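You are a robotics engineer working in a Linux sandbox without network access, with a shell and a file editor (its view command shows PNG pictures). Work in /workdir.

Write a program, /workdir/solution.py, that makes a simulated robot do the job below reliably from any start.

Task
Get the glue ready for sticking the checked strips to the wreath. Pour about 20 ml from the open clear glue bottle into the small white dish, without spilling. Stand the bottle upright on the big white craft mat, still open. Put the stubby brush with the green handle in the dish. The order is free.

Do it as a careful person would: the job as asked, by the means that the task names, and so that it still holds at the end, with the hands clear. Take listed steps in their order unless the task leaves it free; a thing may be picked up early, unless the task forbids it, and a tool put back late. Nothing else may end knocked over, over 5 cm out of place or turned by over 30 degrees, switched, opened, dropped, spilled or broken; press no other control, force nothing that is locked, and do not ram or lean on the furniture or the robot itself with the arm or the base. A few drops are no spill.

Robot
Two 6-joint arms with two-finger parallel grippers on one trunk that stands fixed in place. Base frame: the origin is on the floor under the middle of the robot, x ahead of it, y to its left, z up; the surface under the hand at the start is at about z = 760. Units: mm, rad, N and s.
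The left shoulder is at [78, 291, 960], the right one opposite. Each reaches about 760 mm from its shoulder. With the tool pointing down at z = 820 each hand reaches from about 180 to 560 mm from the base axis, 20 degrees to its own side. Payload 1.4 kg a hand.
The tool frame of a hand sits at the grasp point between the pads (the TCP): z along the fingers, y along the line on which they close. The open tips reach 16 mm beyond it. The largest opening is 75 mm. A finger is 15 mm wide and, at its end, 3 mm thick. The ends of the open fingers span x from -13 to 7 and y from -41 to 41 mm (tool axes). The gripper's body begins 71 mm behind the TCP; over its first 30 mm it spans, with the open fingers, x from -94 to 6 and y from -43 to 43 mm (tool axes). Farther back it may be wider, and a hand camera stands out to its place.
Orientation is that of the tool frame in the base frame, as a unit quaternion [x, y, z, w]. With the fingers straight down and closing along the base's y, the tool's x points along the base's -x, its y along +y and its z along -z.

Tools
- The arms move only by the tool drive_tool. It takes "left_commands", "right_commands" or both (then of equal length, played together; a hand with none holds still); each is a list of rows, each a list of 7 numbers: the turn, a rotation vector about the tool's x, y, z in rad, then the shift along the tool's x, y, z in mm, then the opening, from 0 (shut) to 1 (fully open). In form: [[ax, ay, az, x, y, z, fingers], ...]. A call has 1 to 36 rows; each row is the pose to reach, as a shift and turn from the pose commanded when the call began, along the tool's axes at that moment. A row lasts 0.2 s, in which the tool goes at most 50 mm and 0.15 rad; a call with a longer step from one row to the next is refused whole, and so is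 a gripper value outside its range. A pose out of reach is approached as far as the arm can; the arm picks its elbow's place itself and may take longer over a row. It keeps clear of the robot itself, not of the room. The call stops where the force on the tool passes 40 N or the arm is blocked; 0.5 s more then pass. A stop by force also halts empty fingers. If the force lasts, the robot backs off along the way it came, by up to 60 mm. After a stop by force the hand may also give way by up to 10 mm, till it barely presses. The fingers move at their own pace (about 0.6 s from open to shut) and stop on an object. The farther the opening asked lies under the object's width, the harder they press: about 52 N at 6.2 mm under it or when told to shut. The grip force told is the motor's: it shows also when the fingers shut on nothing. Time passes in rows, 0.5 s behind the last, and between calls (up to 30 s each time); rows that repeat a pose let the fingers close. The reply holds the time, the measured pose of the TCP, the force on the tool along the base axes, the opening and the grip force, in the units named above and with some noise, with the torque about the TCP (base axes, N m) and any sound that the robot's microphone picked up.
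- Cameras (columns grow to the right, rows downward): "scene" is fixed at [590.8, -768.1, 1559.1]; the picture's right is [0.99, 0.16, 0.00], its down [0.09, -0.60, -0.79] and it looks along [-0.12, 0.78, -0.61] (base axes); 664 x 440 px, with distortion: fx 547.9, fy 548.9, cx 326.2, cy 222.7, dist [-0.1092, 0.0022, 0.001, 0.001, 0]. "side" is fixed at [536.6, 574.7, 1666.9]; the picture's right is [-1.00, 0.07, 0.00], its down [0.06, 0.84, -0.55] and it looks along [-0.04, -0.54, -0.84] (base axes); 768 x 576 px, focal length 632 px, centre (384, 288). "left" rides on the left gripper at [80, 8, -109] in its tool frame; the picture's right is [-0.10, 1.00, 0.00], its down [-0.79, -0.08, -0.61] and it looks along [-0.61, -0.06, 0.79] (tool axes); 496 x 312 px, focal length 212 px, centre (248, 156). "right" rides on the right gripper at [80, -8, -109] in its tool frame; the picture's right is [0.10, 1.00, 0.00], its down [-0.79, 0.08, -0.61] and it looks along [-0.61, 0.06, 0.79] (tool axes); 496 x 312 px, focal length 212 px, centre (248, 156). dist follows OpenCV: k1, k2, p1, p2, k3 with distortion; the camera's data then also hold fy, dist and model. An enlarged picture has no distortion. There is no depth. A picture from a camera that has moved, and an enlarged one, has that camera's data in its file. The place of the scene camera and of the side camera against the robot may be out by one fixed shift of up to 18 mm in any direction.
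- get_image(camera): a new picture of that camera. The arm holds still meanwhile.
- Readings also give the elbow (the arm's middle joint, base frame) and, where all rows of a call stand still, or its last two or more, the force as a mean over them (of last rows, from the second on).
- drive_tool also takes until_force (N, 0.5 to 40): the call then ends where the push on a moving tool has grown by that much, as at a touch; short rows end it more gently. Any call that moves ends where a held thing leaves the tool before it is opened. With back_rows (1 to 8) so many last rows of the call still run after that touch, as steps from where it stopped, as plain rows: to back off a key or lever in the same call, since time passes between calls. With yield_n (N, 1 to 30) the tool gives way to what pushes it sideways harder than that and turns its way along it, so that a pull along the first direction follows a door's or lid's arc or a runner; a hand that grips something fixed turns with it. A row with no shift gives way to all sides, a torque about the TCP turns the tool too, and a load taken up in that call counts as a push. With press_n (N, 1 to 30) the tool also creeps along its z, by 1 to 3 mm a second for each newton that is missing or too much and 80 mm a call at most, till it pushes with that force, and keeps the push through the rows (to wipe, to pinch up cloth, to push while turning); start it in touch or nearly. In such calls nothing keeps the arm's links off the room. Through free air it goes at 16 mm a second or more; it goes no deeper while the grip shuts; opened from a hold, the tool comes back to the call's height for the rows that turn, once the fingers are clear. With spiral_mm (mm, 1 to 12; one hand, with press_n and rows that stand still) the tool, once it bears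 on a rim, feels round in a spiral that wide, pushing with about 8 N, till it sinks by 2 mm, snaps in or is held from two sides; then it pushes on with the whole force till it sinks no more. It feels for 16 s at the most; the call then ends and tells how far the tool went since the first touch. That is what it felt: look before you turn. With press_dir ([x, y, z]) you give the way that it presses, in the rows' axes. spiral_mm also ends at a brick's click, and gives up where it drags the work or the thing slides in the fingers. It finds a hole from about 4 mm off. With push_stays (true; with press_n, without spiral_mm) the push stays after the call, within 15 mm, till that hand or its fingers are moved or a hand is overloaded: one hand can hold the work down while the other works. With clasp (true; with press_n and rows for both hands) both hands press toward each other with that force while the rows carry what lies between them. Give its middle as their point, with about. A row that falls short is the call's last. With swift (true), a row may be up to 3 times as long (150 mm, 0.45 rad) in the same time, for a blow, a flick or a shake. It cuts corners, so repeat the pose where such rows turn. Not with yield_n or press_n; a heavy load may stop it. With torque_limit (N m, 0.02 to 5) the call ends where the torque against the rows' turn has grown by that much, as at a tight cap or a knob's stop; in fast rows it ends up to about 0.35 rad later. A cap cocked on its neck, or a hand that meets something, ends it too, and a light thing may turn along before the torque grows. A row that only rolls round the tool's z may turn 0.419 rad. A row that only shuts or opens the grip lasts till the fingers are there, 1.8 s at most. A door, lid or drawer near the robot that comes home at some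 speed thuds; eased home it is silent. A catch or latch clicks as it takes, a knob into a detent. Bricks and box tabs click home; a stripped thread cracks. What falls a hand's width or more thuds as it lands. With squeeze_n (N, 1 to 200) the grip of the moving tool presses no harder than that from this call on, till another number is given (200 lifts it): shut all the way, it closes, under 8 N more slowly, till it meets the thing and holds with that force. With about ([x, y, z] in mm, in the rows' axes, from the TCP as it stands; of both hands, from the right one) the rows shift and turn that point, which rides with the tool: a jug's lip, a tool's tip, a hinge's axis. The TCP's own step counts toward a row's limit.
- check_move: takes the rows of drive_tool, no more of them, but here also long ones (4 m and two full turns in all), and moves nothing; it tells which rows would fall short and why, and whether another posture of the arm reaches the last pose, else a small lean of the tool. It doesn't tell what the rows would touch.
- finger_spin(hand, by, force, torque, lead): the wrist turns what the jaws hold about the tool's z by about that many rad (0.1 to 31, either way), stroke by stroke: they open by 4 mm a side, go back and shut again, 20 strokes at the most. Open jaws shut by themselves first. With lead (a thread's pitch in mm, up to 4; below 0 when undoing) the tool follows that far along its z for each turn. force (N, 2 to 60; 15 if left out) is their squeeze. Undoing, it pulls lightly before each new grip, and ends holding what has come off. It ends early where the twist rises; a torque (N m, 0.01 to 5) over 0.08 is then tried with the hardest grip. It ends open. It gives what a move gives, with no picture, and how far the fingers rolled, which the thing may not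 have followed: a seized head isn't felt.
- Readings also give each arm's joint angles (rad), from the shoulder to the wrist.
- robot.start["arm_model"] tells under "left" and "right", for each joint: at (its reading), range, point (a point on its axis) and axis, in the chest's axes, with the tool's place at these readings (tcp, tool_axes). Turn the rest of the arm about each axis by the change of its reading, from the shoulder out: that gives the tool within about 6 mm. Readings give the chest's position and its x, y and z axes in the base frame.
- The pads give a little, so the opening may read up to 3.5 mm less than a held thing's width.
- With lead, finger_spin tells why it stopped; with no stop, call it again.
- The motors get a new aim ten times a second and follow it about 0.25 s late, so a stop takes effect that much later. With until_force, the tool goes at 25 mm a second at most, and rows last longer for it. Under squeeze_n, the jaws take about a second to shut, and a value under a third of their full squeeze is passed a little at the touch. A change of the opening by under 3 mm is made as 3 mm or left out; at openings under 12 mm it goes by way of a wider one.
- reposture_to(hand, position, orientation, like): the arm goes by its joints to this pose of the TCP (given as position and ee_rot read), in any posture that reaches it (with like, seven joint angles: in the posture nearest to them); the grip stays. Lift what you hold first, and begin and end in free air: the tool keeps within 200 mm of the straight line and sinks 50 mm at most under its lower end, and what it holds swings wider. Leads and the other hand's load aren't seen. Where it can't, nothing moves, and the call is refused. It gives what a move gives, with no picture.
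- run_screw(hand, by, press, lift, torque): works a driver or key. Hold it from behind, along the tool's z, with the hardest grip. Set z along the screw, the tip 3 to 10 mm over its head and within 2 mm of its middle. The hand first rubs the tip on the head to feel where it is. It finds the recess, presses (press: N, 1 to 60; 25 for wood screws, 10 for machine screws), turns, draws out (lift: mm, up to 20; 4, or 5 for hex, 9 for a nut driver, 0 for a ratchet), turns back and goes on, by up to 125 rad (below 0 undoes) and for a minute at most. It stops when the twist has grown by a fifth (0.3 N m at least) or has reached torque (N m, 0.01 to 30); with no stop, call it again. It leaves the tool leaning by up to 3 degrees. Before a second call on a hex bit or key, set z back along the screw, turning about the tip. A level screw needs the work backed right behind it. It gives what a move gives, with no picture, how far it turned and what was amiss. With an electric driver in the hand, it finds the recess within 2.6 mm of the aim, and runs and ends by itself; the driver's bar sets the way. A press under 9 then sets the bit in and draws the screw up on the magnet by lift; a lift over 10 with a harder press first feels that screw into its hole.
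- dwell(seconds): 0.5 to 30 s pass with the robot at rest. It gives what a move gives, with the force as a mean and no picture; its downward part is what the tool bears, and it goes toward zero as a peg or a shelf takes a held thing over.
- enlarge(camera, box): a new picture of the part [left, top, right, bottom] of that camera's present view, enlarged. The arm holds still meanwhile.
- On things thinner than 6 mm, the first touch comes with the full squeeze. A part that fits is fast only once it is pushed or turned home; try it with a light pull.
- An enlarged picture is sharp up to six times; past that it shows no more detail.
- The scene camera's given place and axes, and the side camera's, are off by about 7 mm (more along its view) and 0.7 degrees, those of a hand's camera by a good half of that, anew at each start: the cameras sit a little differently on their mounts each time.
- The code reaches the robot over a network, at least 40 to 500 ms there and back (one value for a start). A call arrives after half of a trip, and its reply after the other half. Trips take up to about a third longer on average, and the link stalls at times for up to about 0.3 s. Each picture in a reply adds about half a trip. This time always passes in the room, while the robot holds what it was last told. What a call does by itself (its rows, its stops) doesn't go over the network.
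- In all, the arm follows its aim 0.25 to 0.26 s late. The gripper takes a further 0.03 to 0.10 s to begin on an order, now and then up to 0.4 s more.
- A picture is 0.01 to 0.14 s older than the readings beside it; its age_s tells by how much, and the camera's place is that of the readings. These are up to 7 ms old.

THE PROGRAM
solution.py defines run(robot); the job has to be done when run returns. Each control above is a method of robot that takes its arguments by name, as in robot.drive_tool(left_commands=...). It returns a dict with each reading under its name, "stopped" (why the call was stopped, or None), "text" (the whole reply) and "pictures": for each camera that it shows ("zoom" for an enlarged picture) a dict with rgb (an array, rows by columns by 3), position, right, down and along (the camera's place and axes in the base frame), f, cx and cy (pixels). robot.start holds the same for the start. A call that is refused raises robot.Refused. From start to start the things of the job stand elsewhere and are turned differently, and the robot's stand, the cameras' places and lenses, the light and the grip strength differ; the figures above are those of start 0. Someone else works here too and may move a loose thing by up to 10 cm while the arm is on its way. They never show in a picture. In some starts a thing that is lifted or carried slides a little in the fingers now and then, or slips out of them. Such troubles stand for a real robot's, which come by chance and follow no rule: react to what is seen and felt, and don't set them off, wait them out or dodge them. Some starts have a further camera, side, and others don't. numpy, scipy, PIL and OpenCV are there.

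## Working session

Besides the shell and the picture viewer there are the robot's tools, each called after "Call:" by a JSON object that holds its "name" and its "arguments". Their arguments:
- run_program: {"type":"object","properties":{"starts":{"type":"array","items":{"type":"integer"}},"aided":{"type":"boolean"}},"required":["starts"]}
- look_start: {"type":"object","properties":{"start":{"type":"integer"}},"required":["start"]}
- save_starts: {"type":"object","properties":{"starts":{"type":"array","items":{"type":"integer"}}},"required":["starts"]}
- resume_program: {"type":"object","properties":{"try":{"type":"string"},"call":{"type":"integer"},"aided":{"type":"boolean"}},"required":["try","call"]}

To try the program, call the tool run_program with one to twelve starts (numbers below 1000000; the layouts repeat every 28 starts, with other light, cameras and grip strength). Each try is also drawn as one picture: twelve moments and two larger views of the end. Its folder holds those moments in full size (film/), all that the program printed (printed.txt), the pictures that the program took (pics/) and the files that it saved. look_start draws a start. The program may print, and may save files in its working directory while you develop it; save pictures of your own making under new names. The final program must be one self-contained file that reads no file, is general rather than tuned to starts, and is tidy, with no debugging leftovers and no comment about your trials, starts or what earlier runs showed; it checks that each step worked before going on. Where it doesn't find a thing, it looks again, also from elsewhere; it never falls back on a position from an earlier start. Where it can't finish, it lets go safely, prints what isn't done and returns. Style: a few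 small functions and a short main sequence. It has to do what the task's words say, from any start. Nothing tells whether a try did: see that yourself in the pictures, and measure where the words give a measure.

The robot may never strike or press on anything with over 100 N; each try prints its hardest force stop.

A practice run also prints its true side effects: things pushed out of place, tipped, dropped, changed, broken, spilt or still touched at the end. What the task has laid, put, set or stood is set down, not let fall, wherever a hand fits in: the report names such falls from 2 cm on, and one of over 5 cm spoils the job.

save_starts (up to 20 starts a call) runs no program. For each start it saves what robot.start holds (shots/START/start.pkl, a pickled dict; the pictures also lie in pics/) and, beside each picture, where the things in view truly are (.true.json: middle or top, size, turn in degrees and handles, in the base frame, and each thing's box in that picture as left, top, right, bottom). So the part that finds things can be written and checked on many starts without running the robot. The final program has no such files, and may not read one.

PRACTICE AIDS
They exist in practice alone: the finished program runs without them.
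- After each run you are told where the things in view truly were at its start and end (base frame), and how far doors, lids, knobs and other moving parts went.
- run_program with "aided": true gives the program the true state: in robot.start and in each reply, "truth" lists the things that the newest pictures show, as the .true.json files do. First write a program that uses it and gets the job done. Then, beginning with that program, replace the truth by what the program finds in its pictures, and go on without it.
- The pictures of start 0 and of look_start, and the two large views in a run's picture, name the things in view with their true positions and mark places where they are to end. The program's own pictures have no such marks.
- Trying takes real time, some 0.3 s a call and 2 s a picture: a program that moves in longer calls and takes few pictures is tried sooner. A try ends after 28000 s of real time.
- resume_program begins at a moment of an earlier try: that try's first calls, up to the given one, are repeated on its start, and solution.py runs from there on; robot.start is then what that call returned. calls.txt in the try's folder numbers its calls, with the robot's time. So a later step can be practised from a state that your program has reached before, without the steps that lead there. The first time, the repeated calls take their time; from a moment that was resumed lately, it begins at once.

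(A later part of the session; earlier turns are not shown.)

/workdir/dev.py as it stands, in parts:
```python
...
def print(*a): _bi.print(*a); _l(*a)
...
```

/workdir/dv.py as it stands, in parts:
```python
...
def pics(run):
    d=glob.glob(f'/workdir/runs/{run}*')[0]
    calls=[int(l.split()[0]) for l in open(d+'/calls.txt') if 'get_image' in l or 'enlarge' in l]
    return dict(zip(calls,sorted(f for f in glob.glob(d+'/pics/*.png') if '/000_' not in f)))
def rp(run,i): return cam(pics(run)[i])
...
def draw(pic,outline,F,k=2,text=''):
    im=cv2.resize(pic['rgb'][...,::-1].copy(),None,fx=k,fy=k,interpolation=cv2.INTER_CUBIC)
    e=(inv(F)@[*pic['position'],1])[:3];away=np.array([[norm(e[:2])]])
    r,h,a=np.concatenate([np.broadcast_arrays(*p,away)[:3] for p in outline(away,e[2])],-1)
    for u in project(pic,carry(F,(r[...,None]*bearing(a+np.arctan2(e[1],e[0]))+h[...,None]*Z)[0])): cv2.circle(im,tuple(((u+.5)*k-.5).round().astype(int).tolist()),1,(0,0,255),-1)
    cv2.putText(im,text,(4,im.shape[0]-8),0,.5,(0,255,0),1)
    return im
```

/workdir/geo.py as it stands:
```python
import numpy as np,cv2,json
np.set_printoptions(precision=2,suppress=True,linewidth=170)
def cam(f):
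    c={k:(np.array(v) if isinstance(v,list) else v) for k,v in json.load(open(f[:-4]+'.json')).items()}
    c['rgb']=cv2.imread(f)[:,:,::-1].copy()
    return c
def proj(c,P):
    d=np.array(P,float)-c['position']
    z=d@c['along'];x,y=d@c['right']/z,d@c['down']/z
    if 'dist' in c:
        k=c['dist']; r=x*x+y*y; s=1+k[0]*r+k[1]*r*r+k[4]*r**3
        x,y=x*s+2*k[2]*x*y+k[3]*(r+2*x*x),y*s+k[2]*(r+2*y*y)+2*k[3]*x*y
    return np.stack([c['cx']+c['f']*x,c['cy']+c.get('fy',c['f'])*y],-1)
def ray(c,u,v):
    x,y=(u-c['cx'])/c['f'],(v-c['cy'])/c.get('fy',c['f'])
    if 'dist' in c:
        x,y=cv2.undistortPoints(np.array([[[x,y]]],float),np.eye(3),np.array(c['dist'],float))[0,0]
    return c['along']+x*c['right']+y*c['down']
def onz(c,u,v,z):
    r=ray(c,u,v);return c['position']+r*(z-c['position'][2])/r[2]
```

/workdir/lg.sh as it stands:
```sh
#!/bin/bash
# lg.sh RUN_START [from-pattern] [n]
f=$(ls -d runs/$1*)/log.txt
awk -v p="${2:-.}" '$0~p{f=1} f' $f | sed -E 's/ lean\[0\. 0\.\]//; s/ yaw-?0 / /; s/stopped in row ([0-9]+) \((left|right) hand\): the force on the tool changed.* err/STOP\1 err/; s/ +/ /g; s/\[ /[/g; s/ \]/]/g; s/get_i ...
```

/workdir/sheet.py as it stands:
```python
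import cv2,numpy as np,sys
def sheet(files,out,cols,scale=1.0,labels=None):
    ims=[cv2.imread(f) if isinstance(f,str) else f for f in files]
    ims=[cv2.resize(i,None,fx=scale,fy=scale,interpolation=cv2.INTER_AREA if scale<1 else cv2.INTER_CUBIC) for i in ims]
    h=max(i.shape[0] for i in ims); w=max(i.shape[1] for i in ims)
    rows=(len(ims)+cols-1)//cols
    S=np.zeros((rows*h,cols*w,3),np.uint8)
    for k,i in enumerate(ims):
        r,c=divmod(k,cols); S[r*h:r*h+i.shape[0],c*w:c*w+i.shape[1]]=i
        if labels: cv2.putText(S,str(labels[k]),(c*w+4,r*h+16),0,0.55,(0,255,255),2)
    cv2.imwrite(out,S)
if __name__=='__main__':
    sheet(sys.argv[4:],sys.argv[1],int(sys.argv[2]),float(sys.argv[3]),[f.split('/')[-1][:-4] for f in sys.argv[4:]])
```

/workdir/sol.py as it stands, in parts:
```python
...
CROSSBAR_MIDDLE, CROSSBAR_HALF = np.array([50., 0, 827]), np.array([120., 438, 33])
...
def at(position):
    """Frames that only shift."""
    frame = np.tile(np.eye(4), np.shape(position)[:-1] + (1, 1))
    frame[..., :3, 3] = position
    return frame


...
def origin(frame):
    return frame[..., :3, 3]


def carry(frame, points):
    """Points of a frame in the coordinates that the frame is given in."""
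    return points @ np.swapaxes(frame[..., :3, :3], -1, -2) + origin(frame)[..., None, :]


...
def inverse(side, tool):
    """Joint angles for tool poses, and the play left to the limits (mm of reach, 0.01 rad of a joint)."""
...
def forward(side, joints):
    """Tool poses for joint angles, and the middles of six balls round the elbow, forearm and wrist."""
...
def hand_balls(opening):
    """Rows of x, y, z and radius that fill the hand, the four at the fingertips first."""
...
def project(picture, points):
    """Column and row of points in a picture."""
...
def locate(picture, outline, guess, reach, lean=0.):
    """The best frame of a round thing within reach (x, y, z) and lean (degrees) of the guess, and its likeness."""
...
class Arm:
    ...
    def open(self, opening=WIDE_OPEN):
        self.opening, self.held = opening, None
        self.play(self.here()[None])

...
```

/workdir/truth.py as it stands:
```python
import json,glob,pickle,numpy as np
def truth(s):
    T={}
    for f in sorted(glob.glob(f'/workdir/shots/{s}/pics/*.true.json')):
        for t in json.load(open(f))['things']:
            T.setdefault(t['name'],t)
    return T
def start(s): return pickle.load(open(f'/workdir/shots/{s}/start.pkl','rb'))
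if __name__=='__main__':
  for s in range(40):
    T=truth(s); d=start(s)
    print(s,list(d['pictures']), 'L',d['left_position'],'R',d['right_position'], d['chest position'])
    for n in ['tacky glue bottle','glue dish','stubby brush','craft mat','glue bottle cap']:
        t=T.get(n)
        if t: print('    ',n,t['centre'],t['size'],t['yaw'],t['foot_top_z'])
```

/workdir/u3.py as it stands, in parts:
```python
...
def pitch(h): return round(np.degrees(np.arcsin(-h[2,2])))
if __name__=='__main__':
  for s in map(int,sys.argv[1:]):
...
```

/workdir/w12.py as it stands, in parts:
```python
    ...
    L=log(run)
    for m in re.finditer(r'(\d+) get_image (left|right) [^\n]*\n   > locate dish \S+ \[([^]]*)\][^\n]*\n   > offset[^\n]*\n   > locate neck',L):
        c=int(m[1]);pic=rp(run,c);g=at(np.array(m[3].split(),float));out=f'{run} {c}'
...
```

```bash
cd /workdir && ./lg.sh 013_start18 . 60 | cut -c1-130; python - <<'E'
from dv import *
p=rp('013_start9',6);ims=[]
for pos in ([786,588,760],[430,188,760]):
    F,sc=locate(p,bottle_outline,at(pos),(12,12,0));print(origin(F),sc)
    im=draw(p,bottle_outline,F,6);u=(project(p,origin(F)+58*Z)*6).astype(int);ims.append(cv2.getRectSubPix(im,(400,400),u.astype(float).tolist()))
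cv2.imwrite('v/a.png',np.hstack(ims))
E
```

```text
zoom tacky glue bottle
1 enlarge side bottle[149 -473 818]/161/0 dish[348 -180 775]/140/0 brush[221 -410 767]/-160/0 cap[50 -445 779]/-135/0 mat[591 -517
zoom tacky glue bottle
2 enlarge scene bottle[149 -473 818]/161/0 dish[348 -180 775]/140/0 brush[221 -410 767]/-160/0 mat[591 -517 761]/-135/0
3 t6 l 19r [-11 512 978] F [0 4 2] w 75.0 err [1 1 0] 0.5d
4 t10 r 19r [-13 -510 976] F [-2 -5 2] w 75.0 err [-1 1 -2] 0.3d
5 scene
> locate bottle 0.75 [146. -476. 760.] yaw0
> locate dish 0.89 [338. -188. 760.] yaw0
> find_mat 0.93 [540. 716. 760.] yaw-14
6 side
> locate bottle 0.63 [142. -476. 760.] yaw0
> locate dish 1.11 [346. -180. 760.] yaw0
> find_mat 0.95 [588. -524. 760.] yaw44
> plan_bottle right pitch 54 camup True None
7 t26 r 11r [146 -475 962] F [2 4 0] w 75.0 err [1 -2 2] 1.0d
8 right
> locate bottle 1.04 [157.3 -462.1 756.7] lean[-0.9 -0.8] yaw-0
> offset [14.3 13. -3.3] view 1.00
9 t29 r 4r [148 -475 949] F [0 4 -1] w 75.0 err [0 3 -1] 0.5d
10 right
> locate bottle 1.09 [155.3 -460.4 752.] lean[-0. -1.7] yaw-0
> offset [13.3 13.6 -4.] view 1.00
> hover bottle right 7 ease [5.3 20.7 -7.5 5.1]
11 t32 r 3r [132 -492 918] F [1 4 0] w 75.0 err [0 0 4] 0.7d
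12 right
> locate bottle 0.73 [151.2 -465.1 756.8] lean[1.4 0.] yaw-0
> offset [10.8 11. -3.2] view 1.00
13 t35 r 3r [131 -498 875] F [0 -1 1] w 75.0 err [1 -3 0] 0.3d
14 right
> locate bottle 0.78 [160. -463.5 762.8] lean[-2.3 -0.4] yaw-0
> offset [15.4 12. 2.8] view 1.00
15 t36 r 1r [132 -494 875] F [0 -3 -2] w 75.0 err [-2 0 -6] 0.5d
16 t38 r 7r [149 -472 844] F [-2 -1 1] w 75.0 right LIMIT: row 6 (row 6: the arm would meet the robot's body; short by 6.0 mm and 
pour_glue: the right arm was held up
17 t41 r 8r [151 -468 934] F [-1 0 -4] w 75.0 err [2 4 -6] 0.8d
18 t44 r 13r [-8 -516 985] F [0 -2 2] w 75.0 err [4 -5 8] 1.1d
19 scene
> locate bottle 0.75 [146. -476. 760.] yaw0
> locate dish 0.82 [338. -188. 760.] yaw0
> find_mat 0.87 [540. 716. 760.] yaw-14
20 side
> locate bottle 0.62 [142. -476. 760.] yaw0
> locate dish 1.11 [346. -180. 760.] yaw0
> find_mat 0.95 [588. -524. 760.] yaw44
> plan_bottle right pitch 58 camup True None
21 t59 r 11r [108 -490 957] F [2 4 0] w 75.0 err [-4 4 -5] 0.5d
22 right
> locate bottle 0.71 [166. -463.8 762.6] lean[-2.6 0.3] yaw0
> offset [20.9 12.5 2.5] view 1.00
pour_glue: the bottle is out of reach
23 t64 r 11r [-9 -512 979] F [0 -4 0] w 75.0 err [3 -2 2] 0.4d
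24 scene
> locate bottle 0.74 [146. -476. 760.] yaw0
> locate dish 0.88 [338. -188. 760.] yaw0
> find_mat 0.91 [540. 716. 760.] yaw-14
25 side
> locate bottle 0.62 [142. -476. 760.] yaw0
> locate dish 1.10 [346. -180. 760.] yaw0
> find_mat 0.93 [588. -524. 760.] yaw44
[786. 586. 760.] 0.8323577727275207
[430. 186. 760.] 0.816394607146525
```

View /workdir/v/a.png

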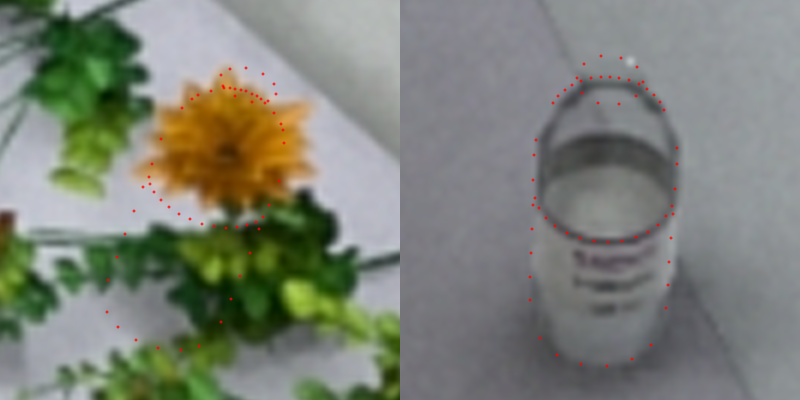

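```bash
cd /workdir && grep -h LIMIT runs/013_*/log.txt | cut -c1-330; ./lg.sh 013_start21 "put_brush|find_brush" 50 | cut -c1-130
```

```text
16 t38 r 7r [149 -472 844] F [-2 -1 1] w 75.0 right LIMIT: row 6 (row 6: the arm would meet the robot's body; short by 6.0 mm and 0.0 rad) err [-8 -8 16] 0.2d
> find_brush 0.93 [197.3 -245. 760.] yaw-79
> locate dish 1.16 [374. -204. 760.] yaw0
> locate bottle 0.82 [370. -548. 760.] yaw0
put_brush: the brush is out of reach
65 scene
> find_brush 0.94 [197.1 -244.8 760.] yaw-79
> locate dish 1.15 [374. -204. 760.] yaw0
> locate bottle 0.82 [370. -548. 760.] yaw0
put_brush: the brush is out of reach
66 scene
> find_brush 0.94 [197.1 -244.9 760.] yaw-79
> locate dish 1.16 [374. -204. 760.] yaw0
> locate bottle 0.82 [370. -548. 760.] yaw0
put_brush: the brush is out of reach
67 scene
> find_brush 0.92 [197.1 -245. 760.] yaw-79
> locate dish 1.16 [374. -204. 760.] yaw0
> locate bottle 0.82 [370. -548. 760.] yaw0
68 side
> find_brush 0.94 [208. -237. 760.] yaw-80
> locate dish 1.24 [382. -196. 760.] yaw0
> locate bottle 0.72 [382. -540. 760.] yaw0
69 t196 l 11r [253 544 1054] F [-2 -2 -3] w 75.0 err [-2 -2 0] 0.7d
70 left
> find_brush 0.00 None
> locate dish 0.50 [690. 520. 760.] yaw0
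> locate bottle 0.41 [282. 500. 760.] yaw0
71 t201 l 8r [370 360 1056] F [-3 0 -1] w 75.0 err [2 -2 2] 0.6d
72 left
> find_brush 0.00 None
> locate dish 0.55 [522. 568. 760.] yaw0
> locate bottle 0.44 [582. 600. 760.] yaw0
73 t206 l 8r [336 152 1055] F [-3 2 -4] w 75.0 err [0 3 1] 0.5d
74 left
> find_brush 0.78 [227.9 -291.9 760.] yaw-77
> locate dish 0.87 [406. -224. 760.] yaw0
> locate bottle 0.50 [238. -204. 760.] yaw0
75 t216 l 24r [-11 511 974] F [0 3 2] w 75.0 err [1 1 -3] 0.4d
76 t218 r 11r [254 -545 1054] F [-4 4 -4] w 75.0 err [-2 2 0] 0.4d
77 right
> find_brush 0.00 None
> locate dish 0.55 [422. -596. 760.] yaw0
> locate bottle 0.89 [390. -572. 760.] yaw0
78 t223 r 8r [373 -364 1053] F [-4 0 -3] w 75.0 err [5 -2 -1] 1.0d
79 right
> find_brush 0.00 None
> locate dish 1.04 [406. -196. 760.] yaw0
> locate bottle 0.79 [790. -588. 760.] yaw0
80 t229 r 8r [334 -150 1054] F [-4 -4 -4] w 75.0 err [-2 0 -1] 0.6d
81 right
```

```bash
cd /workdir && cat exp4.py | head -50; cut -c1-250 runs/012*/printed.txt | head -40; ./lg.sh 013_start21 . 32 | cut -c1-130; grep -A12 "find_brush" runs/013_start21/log.txt | tail -14 | cut -c1-130
```

```text
import json
def bar_gaps(side,tools,body):
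    joints,play=inverse(side,tools)
    c=np.hstack([carry(tools,body[:,:3]),forward(side,joints)[1]]);r=np.r_[body[:,3],34,40,42,34,34,45]
    return norm(np.maximum(np.abs(c-CROSSBAR_MIDDLE)-CROSSBAR_HALF,0),axis=-1)-r,play
def run(robot):
    b=Bench(robot);arm=b.arms[1];b.park(b.arms[0]);rng=np.random.default_rng(1);out=[]
    for rep,(home,opening) in enumerate((([-.2,.1,2,.8,0,0],50),([-1.,.1,2,.8,0,0],75))):
        arm.opening=opening;b.travel(arm,forward('right',np.array(home))[0])
        q=rng.uniform(JOINT_RANGE[0]+.1,JOINT_RANGE[1]-.1,(600000,6));q[:,0]=rng.uniform(*((-.9,1.4) if rep==0 else (-2,-.5)),len(q));q[:,4]*=.7
        T=forward('right',q)[0];k=(T[:,2,3]>772)&(T[:,2,3]<900)&(T[:,2,2]<-.5)&(T[:,0,3]<330)&(T[:,0,3]>40);T=T[k];q=q[k]
        g,play=bar_gaps('right',T,hand_balls(opening));m=g.min(1);k=(m>-15)&(m<55)&(play>10)&(np.abs(inverse('right',T)[0]-q).max(1)<.01);T=T[k][:450]
        for t in T:
            hi=at(90*Z)@t
            P=np.array([hi,t]) if inverse('right',hi)[1]>5 else t[None]
            steps=inv(arm.here())@P
            rows=np.c_[Rotation.from_matrix(steps[:,:3,:3]).as_rotvec(),origin(steps),[opening/75]*len(P)]
            try: txt=robot.check_move(right_commands=rows.tolist())['text']
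            except robot.Refused as e: txt='REFUSED '+str(e)
            out.append((t.tolist(),opening,len(P),txt))
    json.dump(out,open('checks.json','w'));print(len(out),out[-1][1:])
900 (75, 2, 'every row is in reach')
zoom tacky glue bottle
1 enlarge side bottle[146 -470 818]/3/0 dish[378 -195 775]/105/0 brush[206 -252 767]/-81/0 mat[591 -517 761]/-135/0
zoom tacky glue bottle
2 enlarge scene bottle[146 -470 818]/3/0 dish[378 -195 775]/105/0 brush[206 -252 767]/-81/0 mat[591 -517 761]/-135/0
3 t5 l 19r [-12 513 978] F [0 4 3] w 75.0 err [0 3 1] 0.4d
4 t9 r 19r [-11 -511 977] F [1 -6 3] w 75.0 err [1 -1 0] 0.7d
5 scene
> locate bottle 0.65 [270. -240. 760.] yaw0
> locate dish 1.21 [374. -204. 760.] yaw0
> find_mat 0.76 [588. -532. 760.] yaw44
> plan_bottle right pitch 54 camup True None
6 t17 r 12r [272 -280 960] F [1 -3 2] w 75.0 err [2 -2 1] 1.4d
7 right
> locate bottle 0.52 [228.7 -237.2 756.1] lean[-1.8 -5.6] yaw-0
pour_glue: the bottle is not where it was seen
8 t21 r 12r [-13 -507 972] F [3 1 -1] w 75.0 err [-2 3 -5] 1.0d
9 scene
> locate bottle 0.65 [138. -476. 760.] yaw0
> locate dish 1.20 [374. -204. 760.] yaw0
> find_mat 0.77 [588. -532. 760.] yaw44
> plan_bottle right pitch 54 camup True None
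10 t32 r 11r [153 -487 963] F [0 1 0] w 75.0 err [-3 1 4] 1.1d
11 right
> locate bottle 0.86 [133.6 -490.9 747.3] lean[0.3 1.5] yaw-0
> offset [-4.1 -13.2 -4.] view 1.00
12 t34 r 4r [106 -513 949] F [1 4 -1] w 75.0 err [3 0 0] 0.6d
13 right cap[49 -445 779]/-135/0
> locate bottle 0.68 [132.1 -490.4 752.7] lean[0.7 0.1] yaw-0
> offset [-5. -14.3 -4.] view 1.00
> hover bottle right 5 ease [8.6 34.5 8.8 14.8]
14 t36 r 3r [103 -516 917] F [1 0 1] w 75.0 err [1 -2 2] 0.7d
15 right
102 get_image right brush[220 -191 767]/-90/0
> find_brush 0.93 [222.3 -174.3 766.] yaw-95
put_brush: the brush is not where it was seen
103 t295 r 10r [203 -224 937] F [-2 -1 -3] w 50.0 err [-4 1 -3] 0.6d
104 t299 r 13r [-8 -508 976] F [1 0 -4] w 50.0 err [4 2 -1] 0.8d
Not done: put brush
The dish holds about 22.2 ml of glue.
105 get_image scene
zoom tacky glue bottle
106 enlarge side bottle[377 -540 820]/-126/0 dish[378 -195 775]/105/0 brush[220 -191 767]/-90/0 mat[591 -517 761]/-135/0
zoom tacky glue bottle
107 enlarge scene bottle[377 -540 820]/-126/0 dish[378 -195 775]/105/0 brush[220 -191 767]/-90/0 mat[591 -517 761]/-135/0
zoom glue dish
108 enlarge side bottle[377 -540 820]/-126/0 dish[378 -195 775]/105/0 brush[220 -191 767]/-90/0 mat[591 -517 761]/-135/0
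```

```bash
cd /workdir && python - <<'E'
from dv import *
p=rp('013_start21',5);ims=[]
for pos in ([270,-240,760],[138,-476,760]):
    F,sc=locate(p,bottle_outline,at(pos),(6,6,0));print(origin(F),sc)
    im=draw(p,bottle_outline,F,5);u=(project(p,origin(F)+58*Z)*5).astype(int);ims.append(cv2.getRectSubPix(im,(496,400),u.astype(float).tolist()))
a=np.hstack(ims)
b=np.hstack([rp('013_start18',14)['rgb'][...,::-1],rp('013_start21',102)['rgb'][...,::-1]])
cv2.imwrite('v/a.png',np.vstack([a,b]))
E
```

```text
[ 270. -240.  760.] 0.6526097652090527
[ 140. -478.  760.] 0.6860884018520852
```

View /workdir/v/a.png

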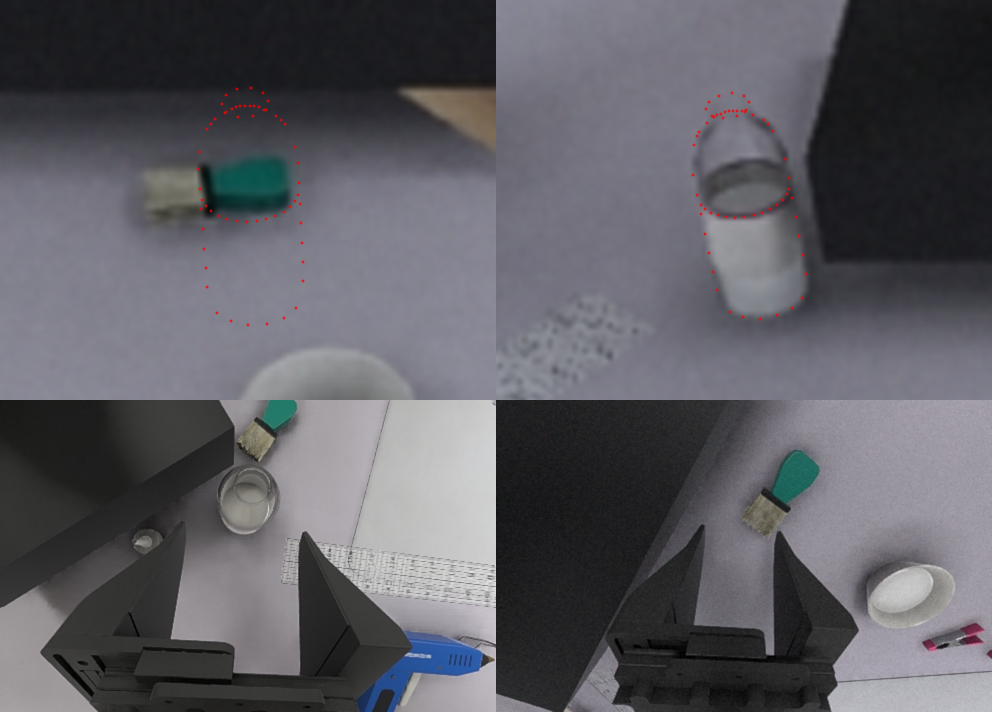

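```bash
cd /workdir && python - <<'E'
from dv import *
import json,collections,re
D=json.load(open(glob.glob('runs/012*/checks.json')[0]))
print(collections.Counter(re.sub(r'[\d.]+','#',d[3])[:260] for d in D).most_common(8))
def gaps(T,op):
    body=hand_balls(op);j,play=inverse('right',T)
    c=np.hstack([carry(T,body[:,:3]),forward('right',j)[1]]);r=np.r_[body[:,3],34,40,42,34,34,45]
    return norm(np.maximum(np.abs(c-CROSSBAR_MIDDLE)-CROSSBAR_HALF,0),axis=-1)-r
for op in 50,75:
    E=[d for d in D if d[1]==op];T=np.array([d[0] for d in E]);g=gaps(T,op);m=g.min(1);bad=np.array(['body' in d[3] for d in E])
    print(op,len(E),bad.sum())
    for lo in range(-30,40,5):
        k=(m>=lo)&(m<lo+5);print(lo,k.sum(),bad[k].sum(),collections.Counter(g[k&bad].argmin(1).tolist()).most_common(4),'ok',collections.Counter(g[k&~bad].argmin(1).tolist()).most_common(4))
print(hand_balls(50))
E
```

```text
[('every row is in reach', 412), ("right hand would fall short: row # (row #: the arm would meet the robot's body; short by # mm and # rad; no clear posture reaches the last pose from here)", 230), ("right hand would fall short: row #, # (row #: the arm would meet the robot's body; short by # mm and # rad; no clear posture reaches the last pose from here)", 79), ("right hand would fall short: row # (row #: the arm would meet the robot's body; short by # mm and # rad; no clear posture reaches the last pose from here; it does with the tool turned by [#, #, -#] rad about the base axes)", 34), ("right hand would fall short: row # (row #: the arm would meet the robot's body; short by # mm and # rad; no clear posture reaches the last pose from here; it does with the tool turned by [-#, #, -#] rad about the base axes)", 27), ("right hand would fall short: row # (row #: the arm would meet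 the robot's body; short by # mm and # rad; no clear posture reaches the last pose from here; it does with the tool turned by [-#, #, #] rad about the base axes)", 24), ("right hand would fall short: row # (row #: the arm would meet the robot's body; short by # mm and # rad; no clear posture reaches the last pose from here; it does with the tool turned by [#, #, #] rad about the base axes)", 23), ("right hand would fall short: row #, # (row #: the arm would meet the robot's body; short by # mm and # rad; no clear posture reaches the last pose from here; it does with the tool turned by [-#, #, -#] rad about the base axes)", 12)]
50 450 231
-30 0 0 [] ok []
-25 11 11 [(19, 6), (14, 3), (15, 2)] ok []
-20 35 33 [(5, 9), (4, 8), (19, 5), (7, 5)] ok [(5, 1), (4, 1)]
-15 95 87 [(2, 31), (3, 23), (10, 7), (11, 5)] ok [(19, 7), (2, 1)]
-10 60 51 [(0, 20), (3, 11), (1, 11), (2, 3)] ok [(19, 4), (1, 2), (4, 1), (10, 1)]
-5 39 17 [(0, 6), (1, 6), (2, 4), (10, 1)] ok [(0, 5), (19, 4), (3, 3), (1, 3)]
0 28 11 [(0, 5), (1, 3), (10, 2), (19, 1)] ok [(19, 5), (0, 3), (3, 2), (5, 2)]
5 31 6 [(0, 3), (19, 1), (1, 1), (5, 1)] ok [(19, 6), (1, 5), (2, 3), (0, 2)]
10 30 8 [(1, 4), (0, 1), (19, 1), (5, 1)] ok [(19, 7), (1, 4), (0, 3), (12, 2)]
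15 20 5 [(0, 4), (2, 1)] ok [(19, 4), (3, 3), (1, 3), (10, 1)]
20 25 1 [(0, 1)] ok [(19, 7), (10, 4), (3, 2), (1, 2)]
25 17 0 [] ok [(19, 5), (10, 3), (2, 2), (3, 2)]
30 17 0 [] ok [(19, 5), (2, 3), (5, 2), (4, 2)]
35 19 1 [(19, 1)] ok [(19, 5), (10, 3), (0, 3), (4, 2)]
75 450 254
-30 0 0 [] ok []
-25 10 10 [(19, 3), (14, 2), (15, 2), (13, 1)] ok []
-20 37 37 [(5, 13), (6, 7), (4, 7), (19, 4)] ok []
-15 90 84 [(3, 29), (2, 26), (6, 5), (4, 5)] ok [(19, 4), (7, 1), (5, 1)]
-10 74 69 [(1, 28), (0, 17), (3, 6), (2, 6)] ok [(19, 4), (6, 1)]
-5 36 26 [(0, 11), (1, 10), (19, 1), (10, 1)] ok [(19, 2), (11, 2), (0, 2), (9, 1)]
0 33 11 [(1, 6), (0, 2), (6, 1), (13, 1)] ok [(19, 8), (0, 3), (10, 2), (7, 2)]
5 30 7 [(1, 5), (0, 1), (5, 1)] ok [(11, 5), (19, 5), (5, 3), (4, 2)]
10 32 7 [(19, 3), (0, 2), (5, 1), (1, 1)] ok [(5, 9), (19, 5), (1, 3), (0, 2)]
15 29 3 [(1, 1), (19, 1), (3, 1)] ok [(19, 8), (0, 3), (5, 3), (11, 2)]
20 21 0 [] ok [(19, 6), (5, 5), (4, 3), (3, 3)]
25 17 0 [] ok [(19, 6), (20, 2), (5, 2), (3, 2)]
30 19 0 [] ok [(19, 6), (4, 5), (10, 2), (5, 2)]
35 12 0 [] ok [(19, 4), (0, 2), (20, 2), (4, 1)]
[[  -3.   28.   10.    7.]
 [  -3.  -28.   10.    7.]
 [  -5.   33.  -12.   13.]
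 [  -5.  -33.  -12.   13.]
 [  -8.   38.  -45.   17.]
 [  -8.  -38.  -45.   17.]
 [ -35.   35.  -40.   16.]
 [ -35.  -35.  -40.   16.]
 [ -65.   34.  -52.   13.]
 [ -65.  -34.  -52.   13.]
 [ -90.   34.  -52.   12.]
 [ -90.  -34.  -52.   12.]
 [ -15.   26.  -80.   22.]
 [ -15.  -26.  -80.   22.]
 [ -72.   26.  -80.   22.]
 [ -72.  -26.  -80.   22.]
 [ -44.    0. -115.   34.]
 [  25.    0. -113.   12.]
 [  55.    0. -113.   12.]
 [  88.    0. -118.   24.]]
```

```bash
cd /workdir && cat > x1.py <<'E'
from dv import *
import json,collections,re
D=json.load(open(glob.glob('runs/012*/checks.json')[0]))
C=[];B=[]
for t,op,n,txt in D:
    if 'body' in txt and (n==2 and not 'short: row 2 (' in txt): continue
    if 'body' not in txt and 'every' not in txt: continue
    T=np.array(t);body=hand_balls(op);j,play=inverse('right',T[None])
    C.append(np.vstack([carry(T,body[:,:3]),forward('right',j)[1][0]]));B.append('body' in txt)
C=np.array(C);B=np.array(B);R=np.r_[hand_balls(50)[:,3],34,40,42,34,34,45];print(len(B),B.sum())
grp=np.r_[np.repeat(np.arange(8),2),8,9,10,11,12,13,14,15,16,17]
def gap(p):
    lo=np.array([-70,-p[1],p[2]]);hi=np.array([p[0],p[1],p[3]])
    return (norm(np.maximum(np.maximum(lo-C,C-hi),0),axis=-1)-R-p[4:][grp])
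def loss(p,reg=.01):
    g=gap(p).min(1);return np.logaddexp(0,np.where(B,g,-g)/1.5).sum()+reg*((p[4:]-p[4:].mean())**2).sum()+.002*((p[:4]-p0[:4])**2).sum()
p0=np.r_[170,438,794,860,np.zeros(18)];print(loss(p0))
for name,mask in (('box',np.r_[np.ones(4),np.zeros(18)]),('box+tips',np.r_[np.ones(6),np.zeros(16)]),('all',np.ones(22))):
    r=optimize.minimize(lambda d:loss(p0+d*mask),np.zeros(22),method='Powell');p=p0+r.x*mask;g=gap(p).min(1)
    print(name,round(r.fun),p.round(),'wrong',(B&(g>0)).sum(),(~B&(g<0)).sum(),np.sort(g[B])[-8:],np.sort(g[~B])[:8])
g=gap(p0);
for i in np.flatnonzero(B&(g.min(1)>3))[:24]: print(g[i].argmin(),round(g[i].min()),C[i,g[i].argmin()].round())
E
python x1.py
```

```text
775 363
470.59397673236117
box 386 [161. 434. 784. 864.   0.   0.   0.   0.   0.   0.   0.   0.   0.   0.   0.   0.   0.   0.   0.   0.   0.   0.] wrong 44 42 [10.47 12.71 13.4  14.14 15.02 15.27 16.3  18.04] [-16.78 -16.08 -15.22 -14.5  -14.15 -13.14 -12.2  -11.61]
box+tips 267 [155. 431. 781. 855.  14.  11.   0.   0.   0.   0.   0.   0.   0.   0.   0.   0.   0.   0.   0.   0.   0.   0.] wrong 38 34 [ 8.8   9.81  9.93 10.96 12.7  13.59 14.56 16.32] [-11.62  -8.83  -8.13  -8.11  -7.89  -7.65  -7.23  -7.06]
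all 170 [158. 435. 791. 864.   7.   2.  -4.  -2.  -2.  -2.   9.  11.   2. -10.  -2. -16.  -2.  -1.  -1.  -1.  -1.  -1.] wrong 24 26 [ 5.08  6.29  6.88  8.01  9.03  9.79 10.78 17.63] [-13.54 -10.06  -9.85  -8.85  -7.32  -5.95  -5.73  -5.11]
0 3 [  86. -378.  870.]
1 13 [ 163. -288.  880.]
0 3 [ 144. -362.  870.]
0 9 [ 147. -279.  876.]
0 14 [ 104. -263.  881.]
0 5 [ 172. -277.  871.]
0 8 [ 147. -175.  875.]
1 13 [ 146. -207.  880.]
0 4 [ 111. -407.  871.]
0 17 [ 176. -346.  883.]
1 11 [  52. -189.  878.]
1 6 [ 118. -220.  873.]
0 5 [ 113. -331.  872.]
0 22 [ 47. 195. 889.]
0 20 [ 178. -243.  885.]
0 17 [ 161. -117.  884.]
0 3 [ 128. -175.  870.]
6 4 [ 189. -442.  827.]
5 12 [ 125. -466.  869.]
1 6 [  70. -384.  873.]
1 9 [  27. -391.  876.]
1 4 [   8. -445.  868.]
1 18 [ 102. -393.  885.]
1 8 [  33. -402.  875.]
```

```bash
cd /workdir && for s in 3 4 21 0; do echo == $s; grep -E "^> (tip|measure|check_hold True)" runs/013_start$s/log.txt | sed -E 's/> tip \[[^]]*\] /T/; s/ x[0-9]+//; s/> measure_glue /=/; s/ ml//; s/> check_hold True grip at /H/; s/ pitch /p/' | tr '\n' ' '; echo; done; ./lg.sh 013_start3 "find_brush" 200 | grep -vE "locate|scene" | cut -c1-110 | head -70
```

```text
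== 3
H[11.7 -1.1 80.]p16.4 H[11.6 -0.2 78.]p21.7 H[1.1 -0.3 82.8]p58.8 H[4.6 -2.1 90.]p58.4 =0.0 T76.0 =0.0 T79.1 =0.0 H[8.7 -2.3 86.4]p62.5 T79.2 =0.6 T81.4 =0.0 T84.5 =0.4 T87.6 =4.2 T89.0 =7.5 T90.3 =13.3 T91.0 =14.4 T92.2 =14.4 T93.2 =19.1 H[4.2 -0.9 80.5]p65.0 
== 4
H[0.6 -1. 68.3]p49.2 H[-1.8 1.6 72.5]p48.6 =0.0 T76.0 =0.0 T79.1 =0.0 T82.2 =0.0 T85.4 =3.4 T86.7 =8.0 T87.9 =14.4 T88.4 =17.9 T88.5 =19.7 H[-0.4 0.6 70.1]p50.6 
== 21
H[2.4 -3.4 78.3]p51.8 H[0.8 -2.7 68.6]p52.8 =0.0 T76.0 =0.0 T79.1 =0.0 T82.2 =0.0 T85.4 =0.0 T88.5 =0.0 T91.6 =3.8 T92.9 =5.6 T94.6 =13.9 T95.1 =17.9 T95.1 =22.2 H[-0.4 -2.9 64.3]p56.8 
== 0
H[-0.3 -7.7 76.]p50.9 H[-1.2 -6.9 74.8]p51.0 =0.0 T76.0 =0.0 T79.1 =0.0 T82.2 =0.2 T84.8 =2.6 T86.3 =4.0 T88.1 =12.7 T88.8 =12.7 T90.1 =17.9 T90.0 =19.1 
> find_brush 0.96 [572.4 -223.9 760.] yaw19
88 t258 r 13r [358 -560 976] F [-6 7 -4] w 50.0 err [-1 10 9] 3.2d
89 t262 r 12r [560 -222 943] F [-3 -1 -1] w 50.0 err [-3 6 25] 3.9d
90 right
> find_brush 0.97 [575.3 -224.6 766.] yaw22
> offset [2.9 -0.7 6.] view 0.67
> hover brush right 72 [0 0 70 0] ease [34. 62.9 19.5]
91 t264 r 8r [571 -220 834] F [2 0 2] w 50.0 err [4 8 7] 3.8d
92 right
> find_brush 0.93 [570.2 -224.6 766.] yaw23
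> offset [-2.3 -0.7 6.] view 1.00
93 t266 r 3r [560 -226 804] F [7 1 0] w 50.0 err [-1 2 -7] 3.4d
94 t267 r 1r [558 -230 803] F [-1 1 -1] w 50.0 err [-3 -1 -8] 2.8d
95 t268 r 1r [560 -229 811] F [-5 0 -2] w 50.0 err [-2 -1 0] 2.8d
96 t269 r 17r [561 -229 812] F [1 0 1] w 50.0 until=6 STOP2 err [2 0 66] 2.9d
97 t270 r 1r [561 -229 812] F [-2 0 -1] w 50.0 err [0 0 -3] 2.9d
98 right
> find_brush 0.53 [537.6 -241.5 796.9] yaw22
put_brush: the brush is not where it was seen
99 t273 r 11r [557 -233 939] F [-9 0 -3] w 50.0 err [-4 -4 -1] 2.6d
100 t276 r 13r [316 -592 969] F [5 -7 3] w 50.0 err [6 -9 -20] 3.3d
101 t279 r 12r [-12 -516 975] F [0 -3 3] w 50.0 err [0 -5 -2] 3.2d
> find_brush 0.96 [572.5 -223.8 760.] yaw19
103 side
> find_brush 0.97 [563.4 -215.5 760.] yaw17
104 t291 r 24r [547 -206 947] F [-14 -2 -4] w 50.0 err [-7 12 30] 3.2d
105 right
> find_brush 0.97 [576.2 -224.6 766.] yaw23
> offset [12.9 -9.1 6.] view 1.00
> hover brush right 72 [0 0 70 0] ease [32.7 62.2 18.2]
106 t294 r 9r [571 -221 830] F [-3 0 1] w 50.0 err [4 7 2] 2.5d
107 right
> find_brush 0.94 [570.1 -226.5 766.] yaw22
> offset [6.7 -11. 6.] view 1.00
108 t296 r 3r [561 -231 802] F [6 1 0] w 50.0 err [0 -1 -9] 2.1d
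109 t297 r 1r [558 -231 804] F [1 0 -2] w 50.0 err [-3 -1 -7] 2.0d
110 t297 r 1r [561 -231 811] F [-1 1 -1] w 50.0 err [0 -1 0] 1.9d
111 t299 r 17r [561 -230 811] F [0 0 -1] w 50.0 until=6 STOP3 err [0 1 65] 2.0d
112 t300 r 1r [559 -230 811] F [-2 -1 -1] w 50.0 err [-2 0 -3] 2.0d
113 right
> find_brush 0.54 [539. -239.8 796.] yaw22
put_brush: the brush is not where it was seen
114 t303 r 11r [561 -232 949] F [-6 0 -2] w 50.0 err [2 -3 9] 2.2d
115 t306 r 13r [321 -590 976] F [6 -6 4] w 50.0 err [5 -5 -21] 2.7d
116 t309 r 12r [-12 -516 982] F [0 -4 2] w 50.0 err [0 -6 5] 2.2d
> find_brush 0.97 [572.5 -223.7 760.] yaw19
118 side
> find_brush 0.99 [563.4 -215.7 760.] yaw18
119 t322 r 24r [546 -210 930] F [-11 -2 -3] w 50.0 err [-8 9 12] 1.7d
120 right
> find_brush 0.96 [574.7 -223.1 766.] yaw23
> offset [11.3 -7.4 6.] view 1.00
> hover brush right 72 [0 0 70 0] ease [34.5 62.4 18.5]
121 t325 r 8r [570 -220 831] F [-7 0 2] w 50.0 err [5 6 3] 1.9d
122 right
> find_brush 0.93 [569.7 -226.6 766.] yaw22
> offset [6.4 -10.9 6.] view 1.00
123 t327 r 3r [557 -230 799] F [8 1 -1] w 50.0 err [-4 0 -12] 2.0d
124 t328 r 2r [559 -230 808] F [0 0 -3] w 50.0 err [-2 0 -3] 2.0d
125 t329 r 1r [562 -230 813] F [-3 0 -1] w 50.0 err [1 0 3] 1.8d
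126 t330 r 1r [562 -230 813] F [5 0 1] w 50.0 err [2 0 3] 1.9d
127 t331 r 17r [561 -230 810] F [-2 0 -1] w 50.0 until=6 STOP3 err [-1 0 62] 1.9d
128 t335 r 16r [564 -229 781] F [0 0 2] w 50.0 until=9 STOP16 err [2 2 32] 1.8d
129 t337 r 12r [561 -229 781] F [-5 0 1] w 50.0 until=9 STOP7 err [-1 1 45] 1.7d
130 t338 r 1r [562 -230 781] F [-2 0 -1] w 50.0 err [0 -1 -3] 1.7d
131 right
> find_brush 0.75 [566.7 -223.9 765.9] yaw23
> offset [3.4 -8.2 5.9] view 1.00
132 t339 r 1r [564 -228 781] F [9 0 0] w 50.0 err [6 0 0] 1.9d
133 t340 r 1r [562 -228 781] F [8 -1 0] w 50.0 err [4 0 0] 2.3d
```

```bash
cd /workdir && ./lg.sh 013_start3 "plan_bottle" 132 | grep -vE "dish [01]|scene|gauge|measure|tip|find_mat" | cut -c1-120 | awk 'NR<=82'
```

```text
> plan_bottle right pitch 20 camup False [[348. 148. 760.]]
7 t25 r 15r [424 -534 962] F [-4 2 -2] w 75.1 err [-4 1 -2] 0.4d
8 t28 r 14r [588 -99 963] F [-8 -3 -1] w 75.1 err [0 -1 5] 0.6d
9 right cap[693 -269 779]/-45/0
> locate bottle 0.67 [754.7 -38.2 761.5] lean[2.3 4.1] yaw-0
> offset [27.3 2.5 1.3] view 1.00
> hover bottle right 3 ease [83.8 33.9 0.3 -23.4]
10 t32 r 10r [703 -56 906] F [-10 -3 1] w 75.1 err [2 1 4] 0.2d
11 right
> locate bottle 0.87 [769.4 -32.4 761.1] lean[-0.1 1.7] yaw0
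> offset [39.3 5.5 1.1] view 0.75
12 t34 r 4r [713 -54 861] F [-9 -2 2] w 75.1 err [0 0 -1] 0.4d
13 right
> locate bottle 0.56 [751. -42. 774.8] lean[-4.4 1.4] yaw0
> offset [16. -4.5 14.6] view 1.00
14 t36 r 2r [690 -63 859] F [10 3 -2] w 75.1 err [1 1 -16] 1.4d
15 t38 r 7r [748 -41 873] F [-13 -4 1] w 75.1 err [2 0 20] 0.7d
16 t40 r 3r [746 -40 855] F [-3 -1 1] w 75.1 err [0 0 2] 0.5d
17 t42 r 1r [745 -41 850] F [-10 -3 1] w 42.7 squee=25 err [-1 0 -4] 0.4d
18 right bottle[730 -47 818]/-95/0
> locate bottle 0.68 [732.7 -53.4 771.5] lean[0.8 6.5] yaw22
> check_hold True grip at [11.7 -1.1 80.] pitch 16.4
19 t46 r 9r [740 -43 883] F [12 4 -3] w 42.7 err [-5 -2 -32] 3.0d
20 t50 r 19r [370 153 925] F [6 6 -2] w 42.7 err [4 -2 10] 3.1d
21 right bottle[365 133 892]/-38/9
> locate bottle 0.83 [365.1 146.4 846.2] lean[2.6 -3.2] yaw81
> check_hold True grip at [11.6 -0.2 78.] pitch 21.7
22 t53 r 6r [364 154 893] F [-2 -4 0] w 42.7 err [-2 0 11] 1.4d
23 t56 r 18r [367 159 851] F [-1 -2 -1] w 42.7 until=6 STOP15 err [3 4 28] 0.4d
24 t59 r 12r [369 166 853] F [0 0 0] w 42.4 until=9 STOP8 err [5 11 47] 4.1d
25 t60 r 1r [369 166 852] F [0 0 0] w 75.1 err [0 0 -1] 3.8d
26 t62 r 9r [364 105 868] F [1 3 -1] w 75.1 err [1 0 -8] 3.0d
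27 t64 r 8r [352 38 962] F [0 1 -3] w 75.1 err [-4 -7 -8] 2.7d
28 right bottle[357 133 818]/-33/0
> locate bottle 0.61 [365.7 153.1 768.8] lean[-0.8 -0.9] yaw-0
> offset [16.7 4. 8.7] view 0.75
29 t70 r 17r [368 -470 941] F [3 -1 -1] w 75.1 err [14 0 -20] 3.8d
30 t74 r 16r [-16 -521 965] F [0 -3 2] w 75.1 err [-4 -10 -12] 3.5d
> locate bottle 0.70 [366. 128. 760.] yaw0
32 side
> locate bottle 0.89 [354. 140. 760.] yaw0
> plan_bottle left pitch 58 camup True None
33 t88 l 18r [367 171 963] F [-3 0 0] w 75.1 err [0 -1 1] 1.0d
34 left
> locate bottle 0.81 [351.8 134.1 749.4] lean[0.6 2.6] yaw-0
> offset [-1.5 -2.9 -4.] view 1.00
> hover bottle left 33 ease [35.3 65.6 18. 72.8]
35 t91 l 4r [369 170 920] F [0 1 3] w 75.1 err [3 1 3] 1.2d
36 left
> locate bottle 0.91 [354.8 129.2 740.6] lean[-0.6 3.1] yaw0
> offset [0.1 -7.2 -4.] view 1.00
37 t93 l 3r [368 166 877] F [0 1 1] w 75.1 err [1 2 0] 1.1d
38 left
> locate bottle 0.85 [353. 132.5 741.1] lean[0.8 -0.7] yaw0
> offset [-0.1 -8.3 -4.] view 1.00
39 t95 l 1r [367 163 876] F [-1 1 1] w 75.1 err [0 -1 -1] 0.9d
40 t97 l 7r [353 130 822] F [2 1 1] w 75.1 err [-1 -1 0] 1.0d
41 t99 l 1r [352 130 821] F [0 1 -1] w 44.0 squee=25 err [-1 0 -1] 0.6d
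42 left bottle[355 133 818]/-34/1
> locate bottle 0.91 [352.1 130.9 738.5] lean[0.3 0.3] yaw-112
> check_hold True grip at [1.1 -0.3 82.8] pitch 58.8
43 t102 l 9r [350 131 877] F [0 0 -4] w 44.0 err [-2 1 -9] 0.8d
44 t107 l 18r [284 104 922] F [1 0 -3] w 44.0 err [1 0 0] 1.0d
45 t111 l 18r [309 79 933] F [0 0 -2] w 43.7 err [-3 1 7] 0.8d
46 t116 l 18r [428 -21 899] F [1 -1 0] w 43.7 err [-3 3 -3] 1.6d
47 left bottle[425 -25 891]/111/39
> offset [-0.9 -9.4 0.4] view 1.00
> hover dish left 98 ease [44.8 27.6 18.7 16.9]
48 t117 l 1r [432 -25 905] F [-3 3 -3] w 43.7 err [2 0 -1] 1.2d
49 t120 l 9r [431 -28 851] F [0 0 0] w 43.7 err [1 -2 3] 1.8d
50 left bottle[426 -34 849]/127/64
> offset [-3.5 -12.4 -2.8] view 1.00
> locate bottle 0.79 [394.4 -102. 814.4] lean[20.1 47.7] yaw5
> check_hold True grip at [4.6 -2.1 90.] pitch 58.4
51 t128 l 32r [432 -24 838] F [-2 0 -1] w 43.7 err [-1 0 -8] 2.0d
52 left bottle[427 -30 836]/127/62
> offset [-5.2 -15.4 -4.8] view 1.00
> locate bottle 0.81 [396.3 -98.4 804.6] lean[19.6 48.2] yaw5
> check_hold False grip at [4.6 -2.1 90.] pitch 58.4
53 t137 l 32r [432 -28 843] F [4 -2 -2] w 43.7 err [0 -1 -1] 2.2d
54 left bottle[427 -34 840]/125/59
> offset [-2.8 -11.3 -3.8] view 1.00
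```

```bash
cd /workdir && cat > x2.py <<'E'
from dv import *
import re
def fits(run):
    out={};c=None
    for l in open(glob.glob(f'runs/{run}*')[0]+'/log.txt'):
        m=re.match(r'(\d+) get_image',l)
        if m:c=int(m[1])
        m=re.match(r'> locate bottle ([\d.]+) \[([^]]*)\](?: lean\[([^]]*)\])?',l)
        if m:
            z=np.radians(np.array((m[3] or '0 0').split(),float));z=np.r_[z,np.sqrt(max(1-z@z,0))];x=np.cross(Y,z);x/=norm(x)
            F=at(np.array(m[2].split(),float));F[:3,:3]=np.c_[x,np.cross(z,x),z];out[c]=F,float(m[1])
    return out
if __name__=='__main__':
  ims=[]
  for a in sys.argv[1:]:
    run,cs=a.split(':');f=fits(run)
    for c in cs.split(','):
        c=int(c);p=rp(run,c);F,sc=f[c];im=draw(p,bottle_outline,F,3);u=project(p,origin(F@at(75*Z)))*3
        im=cv2.getRectSubPix(im,(480,480),u.tolist());im=cv2.resize(im,(400,400),interpolation=cv2.INTER_AREA);cv2.putText(im,f'{run[9:]}:{c} {sc} z{F[2,3]:.0f}',(4,16),0,.5,(0,255,0),1);ims.append(im)
  ims+=[np.zeros_like(ims[0])]*(-len(ims)%4)
  cv2.imwrite('v/a.png',np.vstack([np.hstack(ims[i:i+4]) for i in range(0,len(ims),4)]))
E
./lg.sh 013_start0 "plan_bottle" 26 | grep -E "locate|left|right|w 4"| cut -c1-100; python x2.py 013_start3:13,18,34,38,42,50,52,56
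```

```text
> plan_bottle right pitch 50 camup True None
8 right
> locate bottle 0.69 [403.1 -192. 766.] lean[2.8 -0.4] yaw0
> hover bottle right 40 ease [36.4 56.7 7.9 67.]
10 right
> locate bottle 0.72 [405.1 -194.1 765.9] lean[2.2 1.] yaw-0
12 right
> locate bottle 0.67 [405.2 -196. 765.4] lean[2.1 2.7] yaw-0
15 t34 r 1r [409 -192 830] F [-2 -1 1] w 44.5 squee=25 err [0 -2 0] 0.4d
16 right bottle[404 -183 818]/25/0
> locate bottle 0.90 [416.2 -189.4 753.9] lean[-0.2 0.8] yaw-60
17 t37 r 9r [405 -195 884] F [1 0 -2] w 44.5 err [-4 -3 -11] 1.4d
18 t41 r 15r [388 123 910] F [-5 -9 -3] w 44.5 err [4 -4 6] 1.1d
19 right bottle[376 137 903]/66/39
> locate dish 1.28 [403. 120.6 762.3] lean[1. 0.2] yaw-0
```

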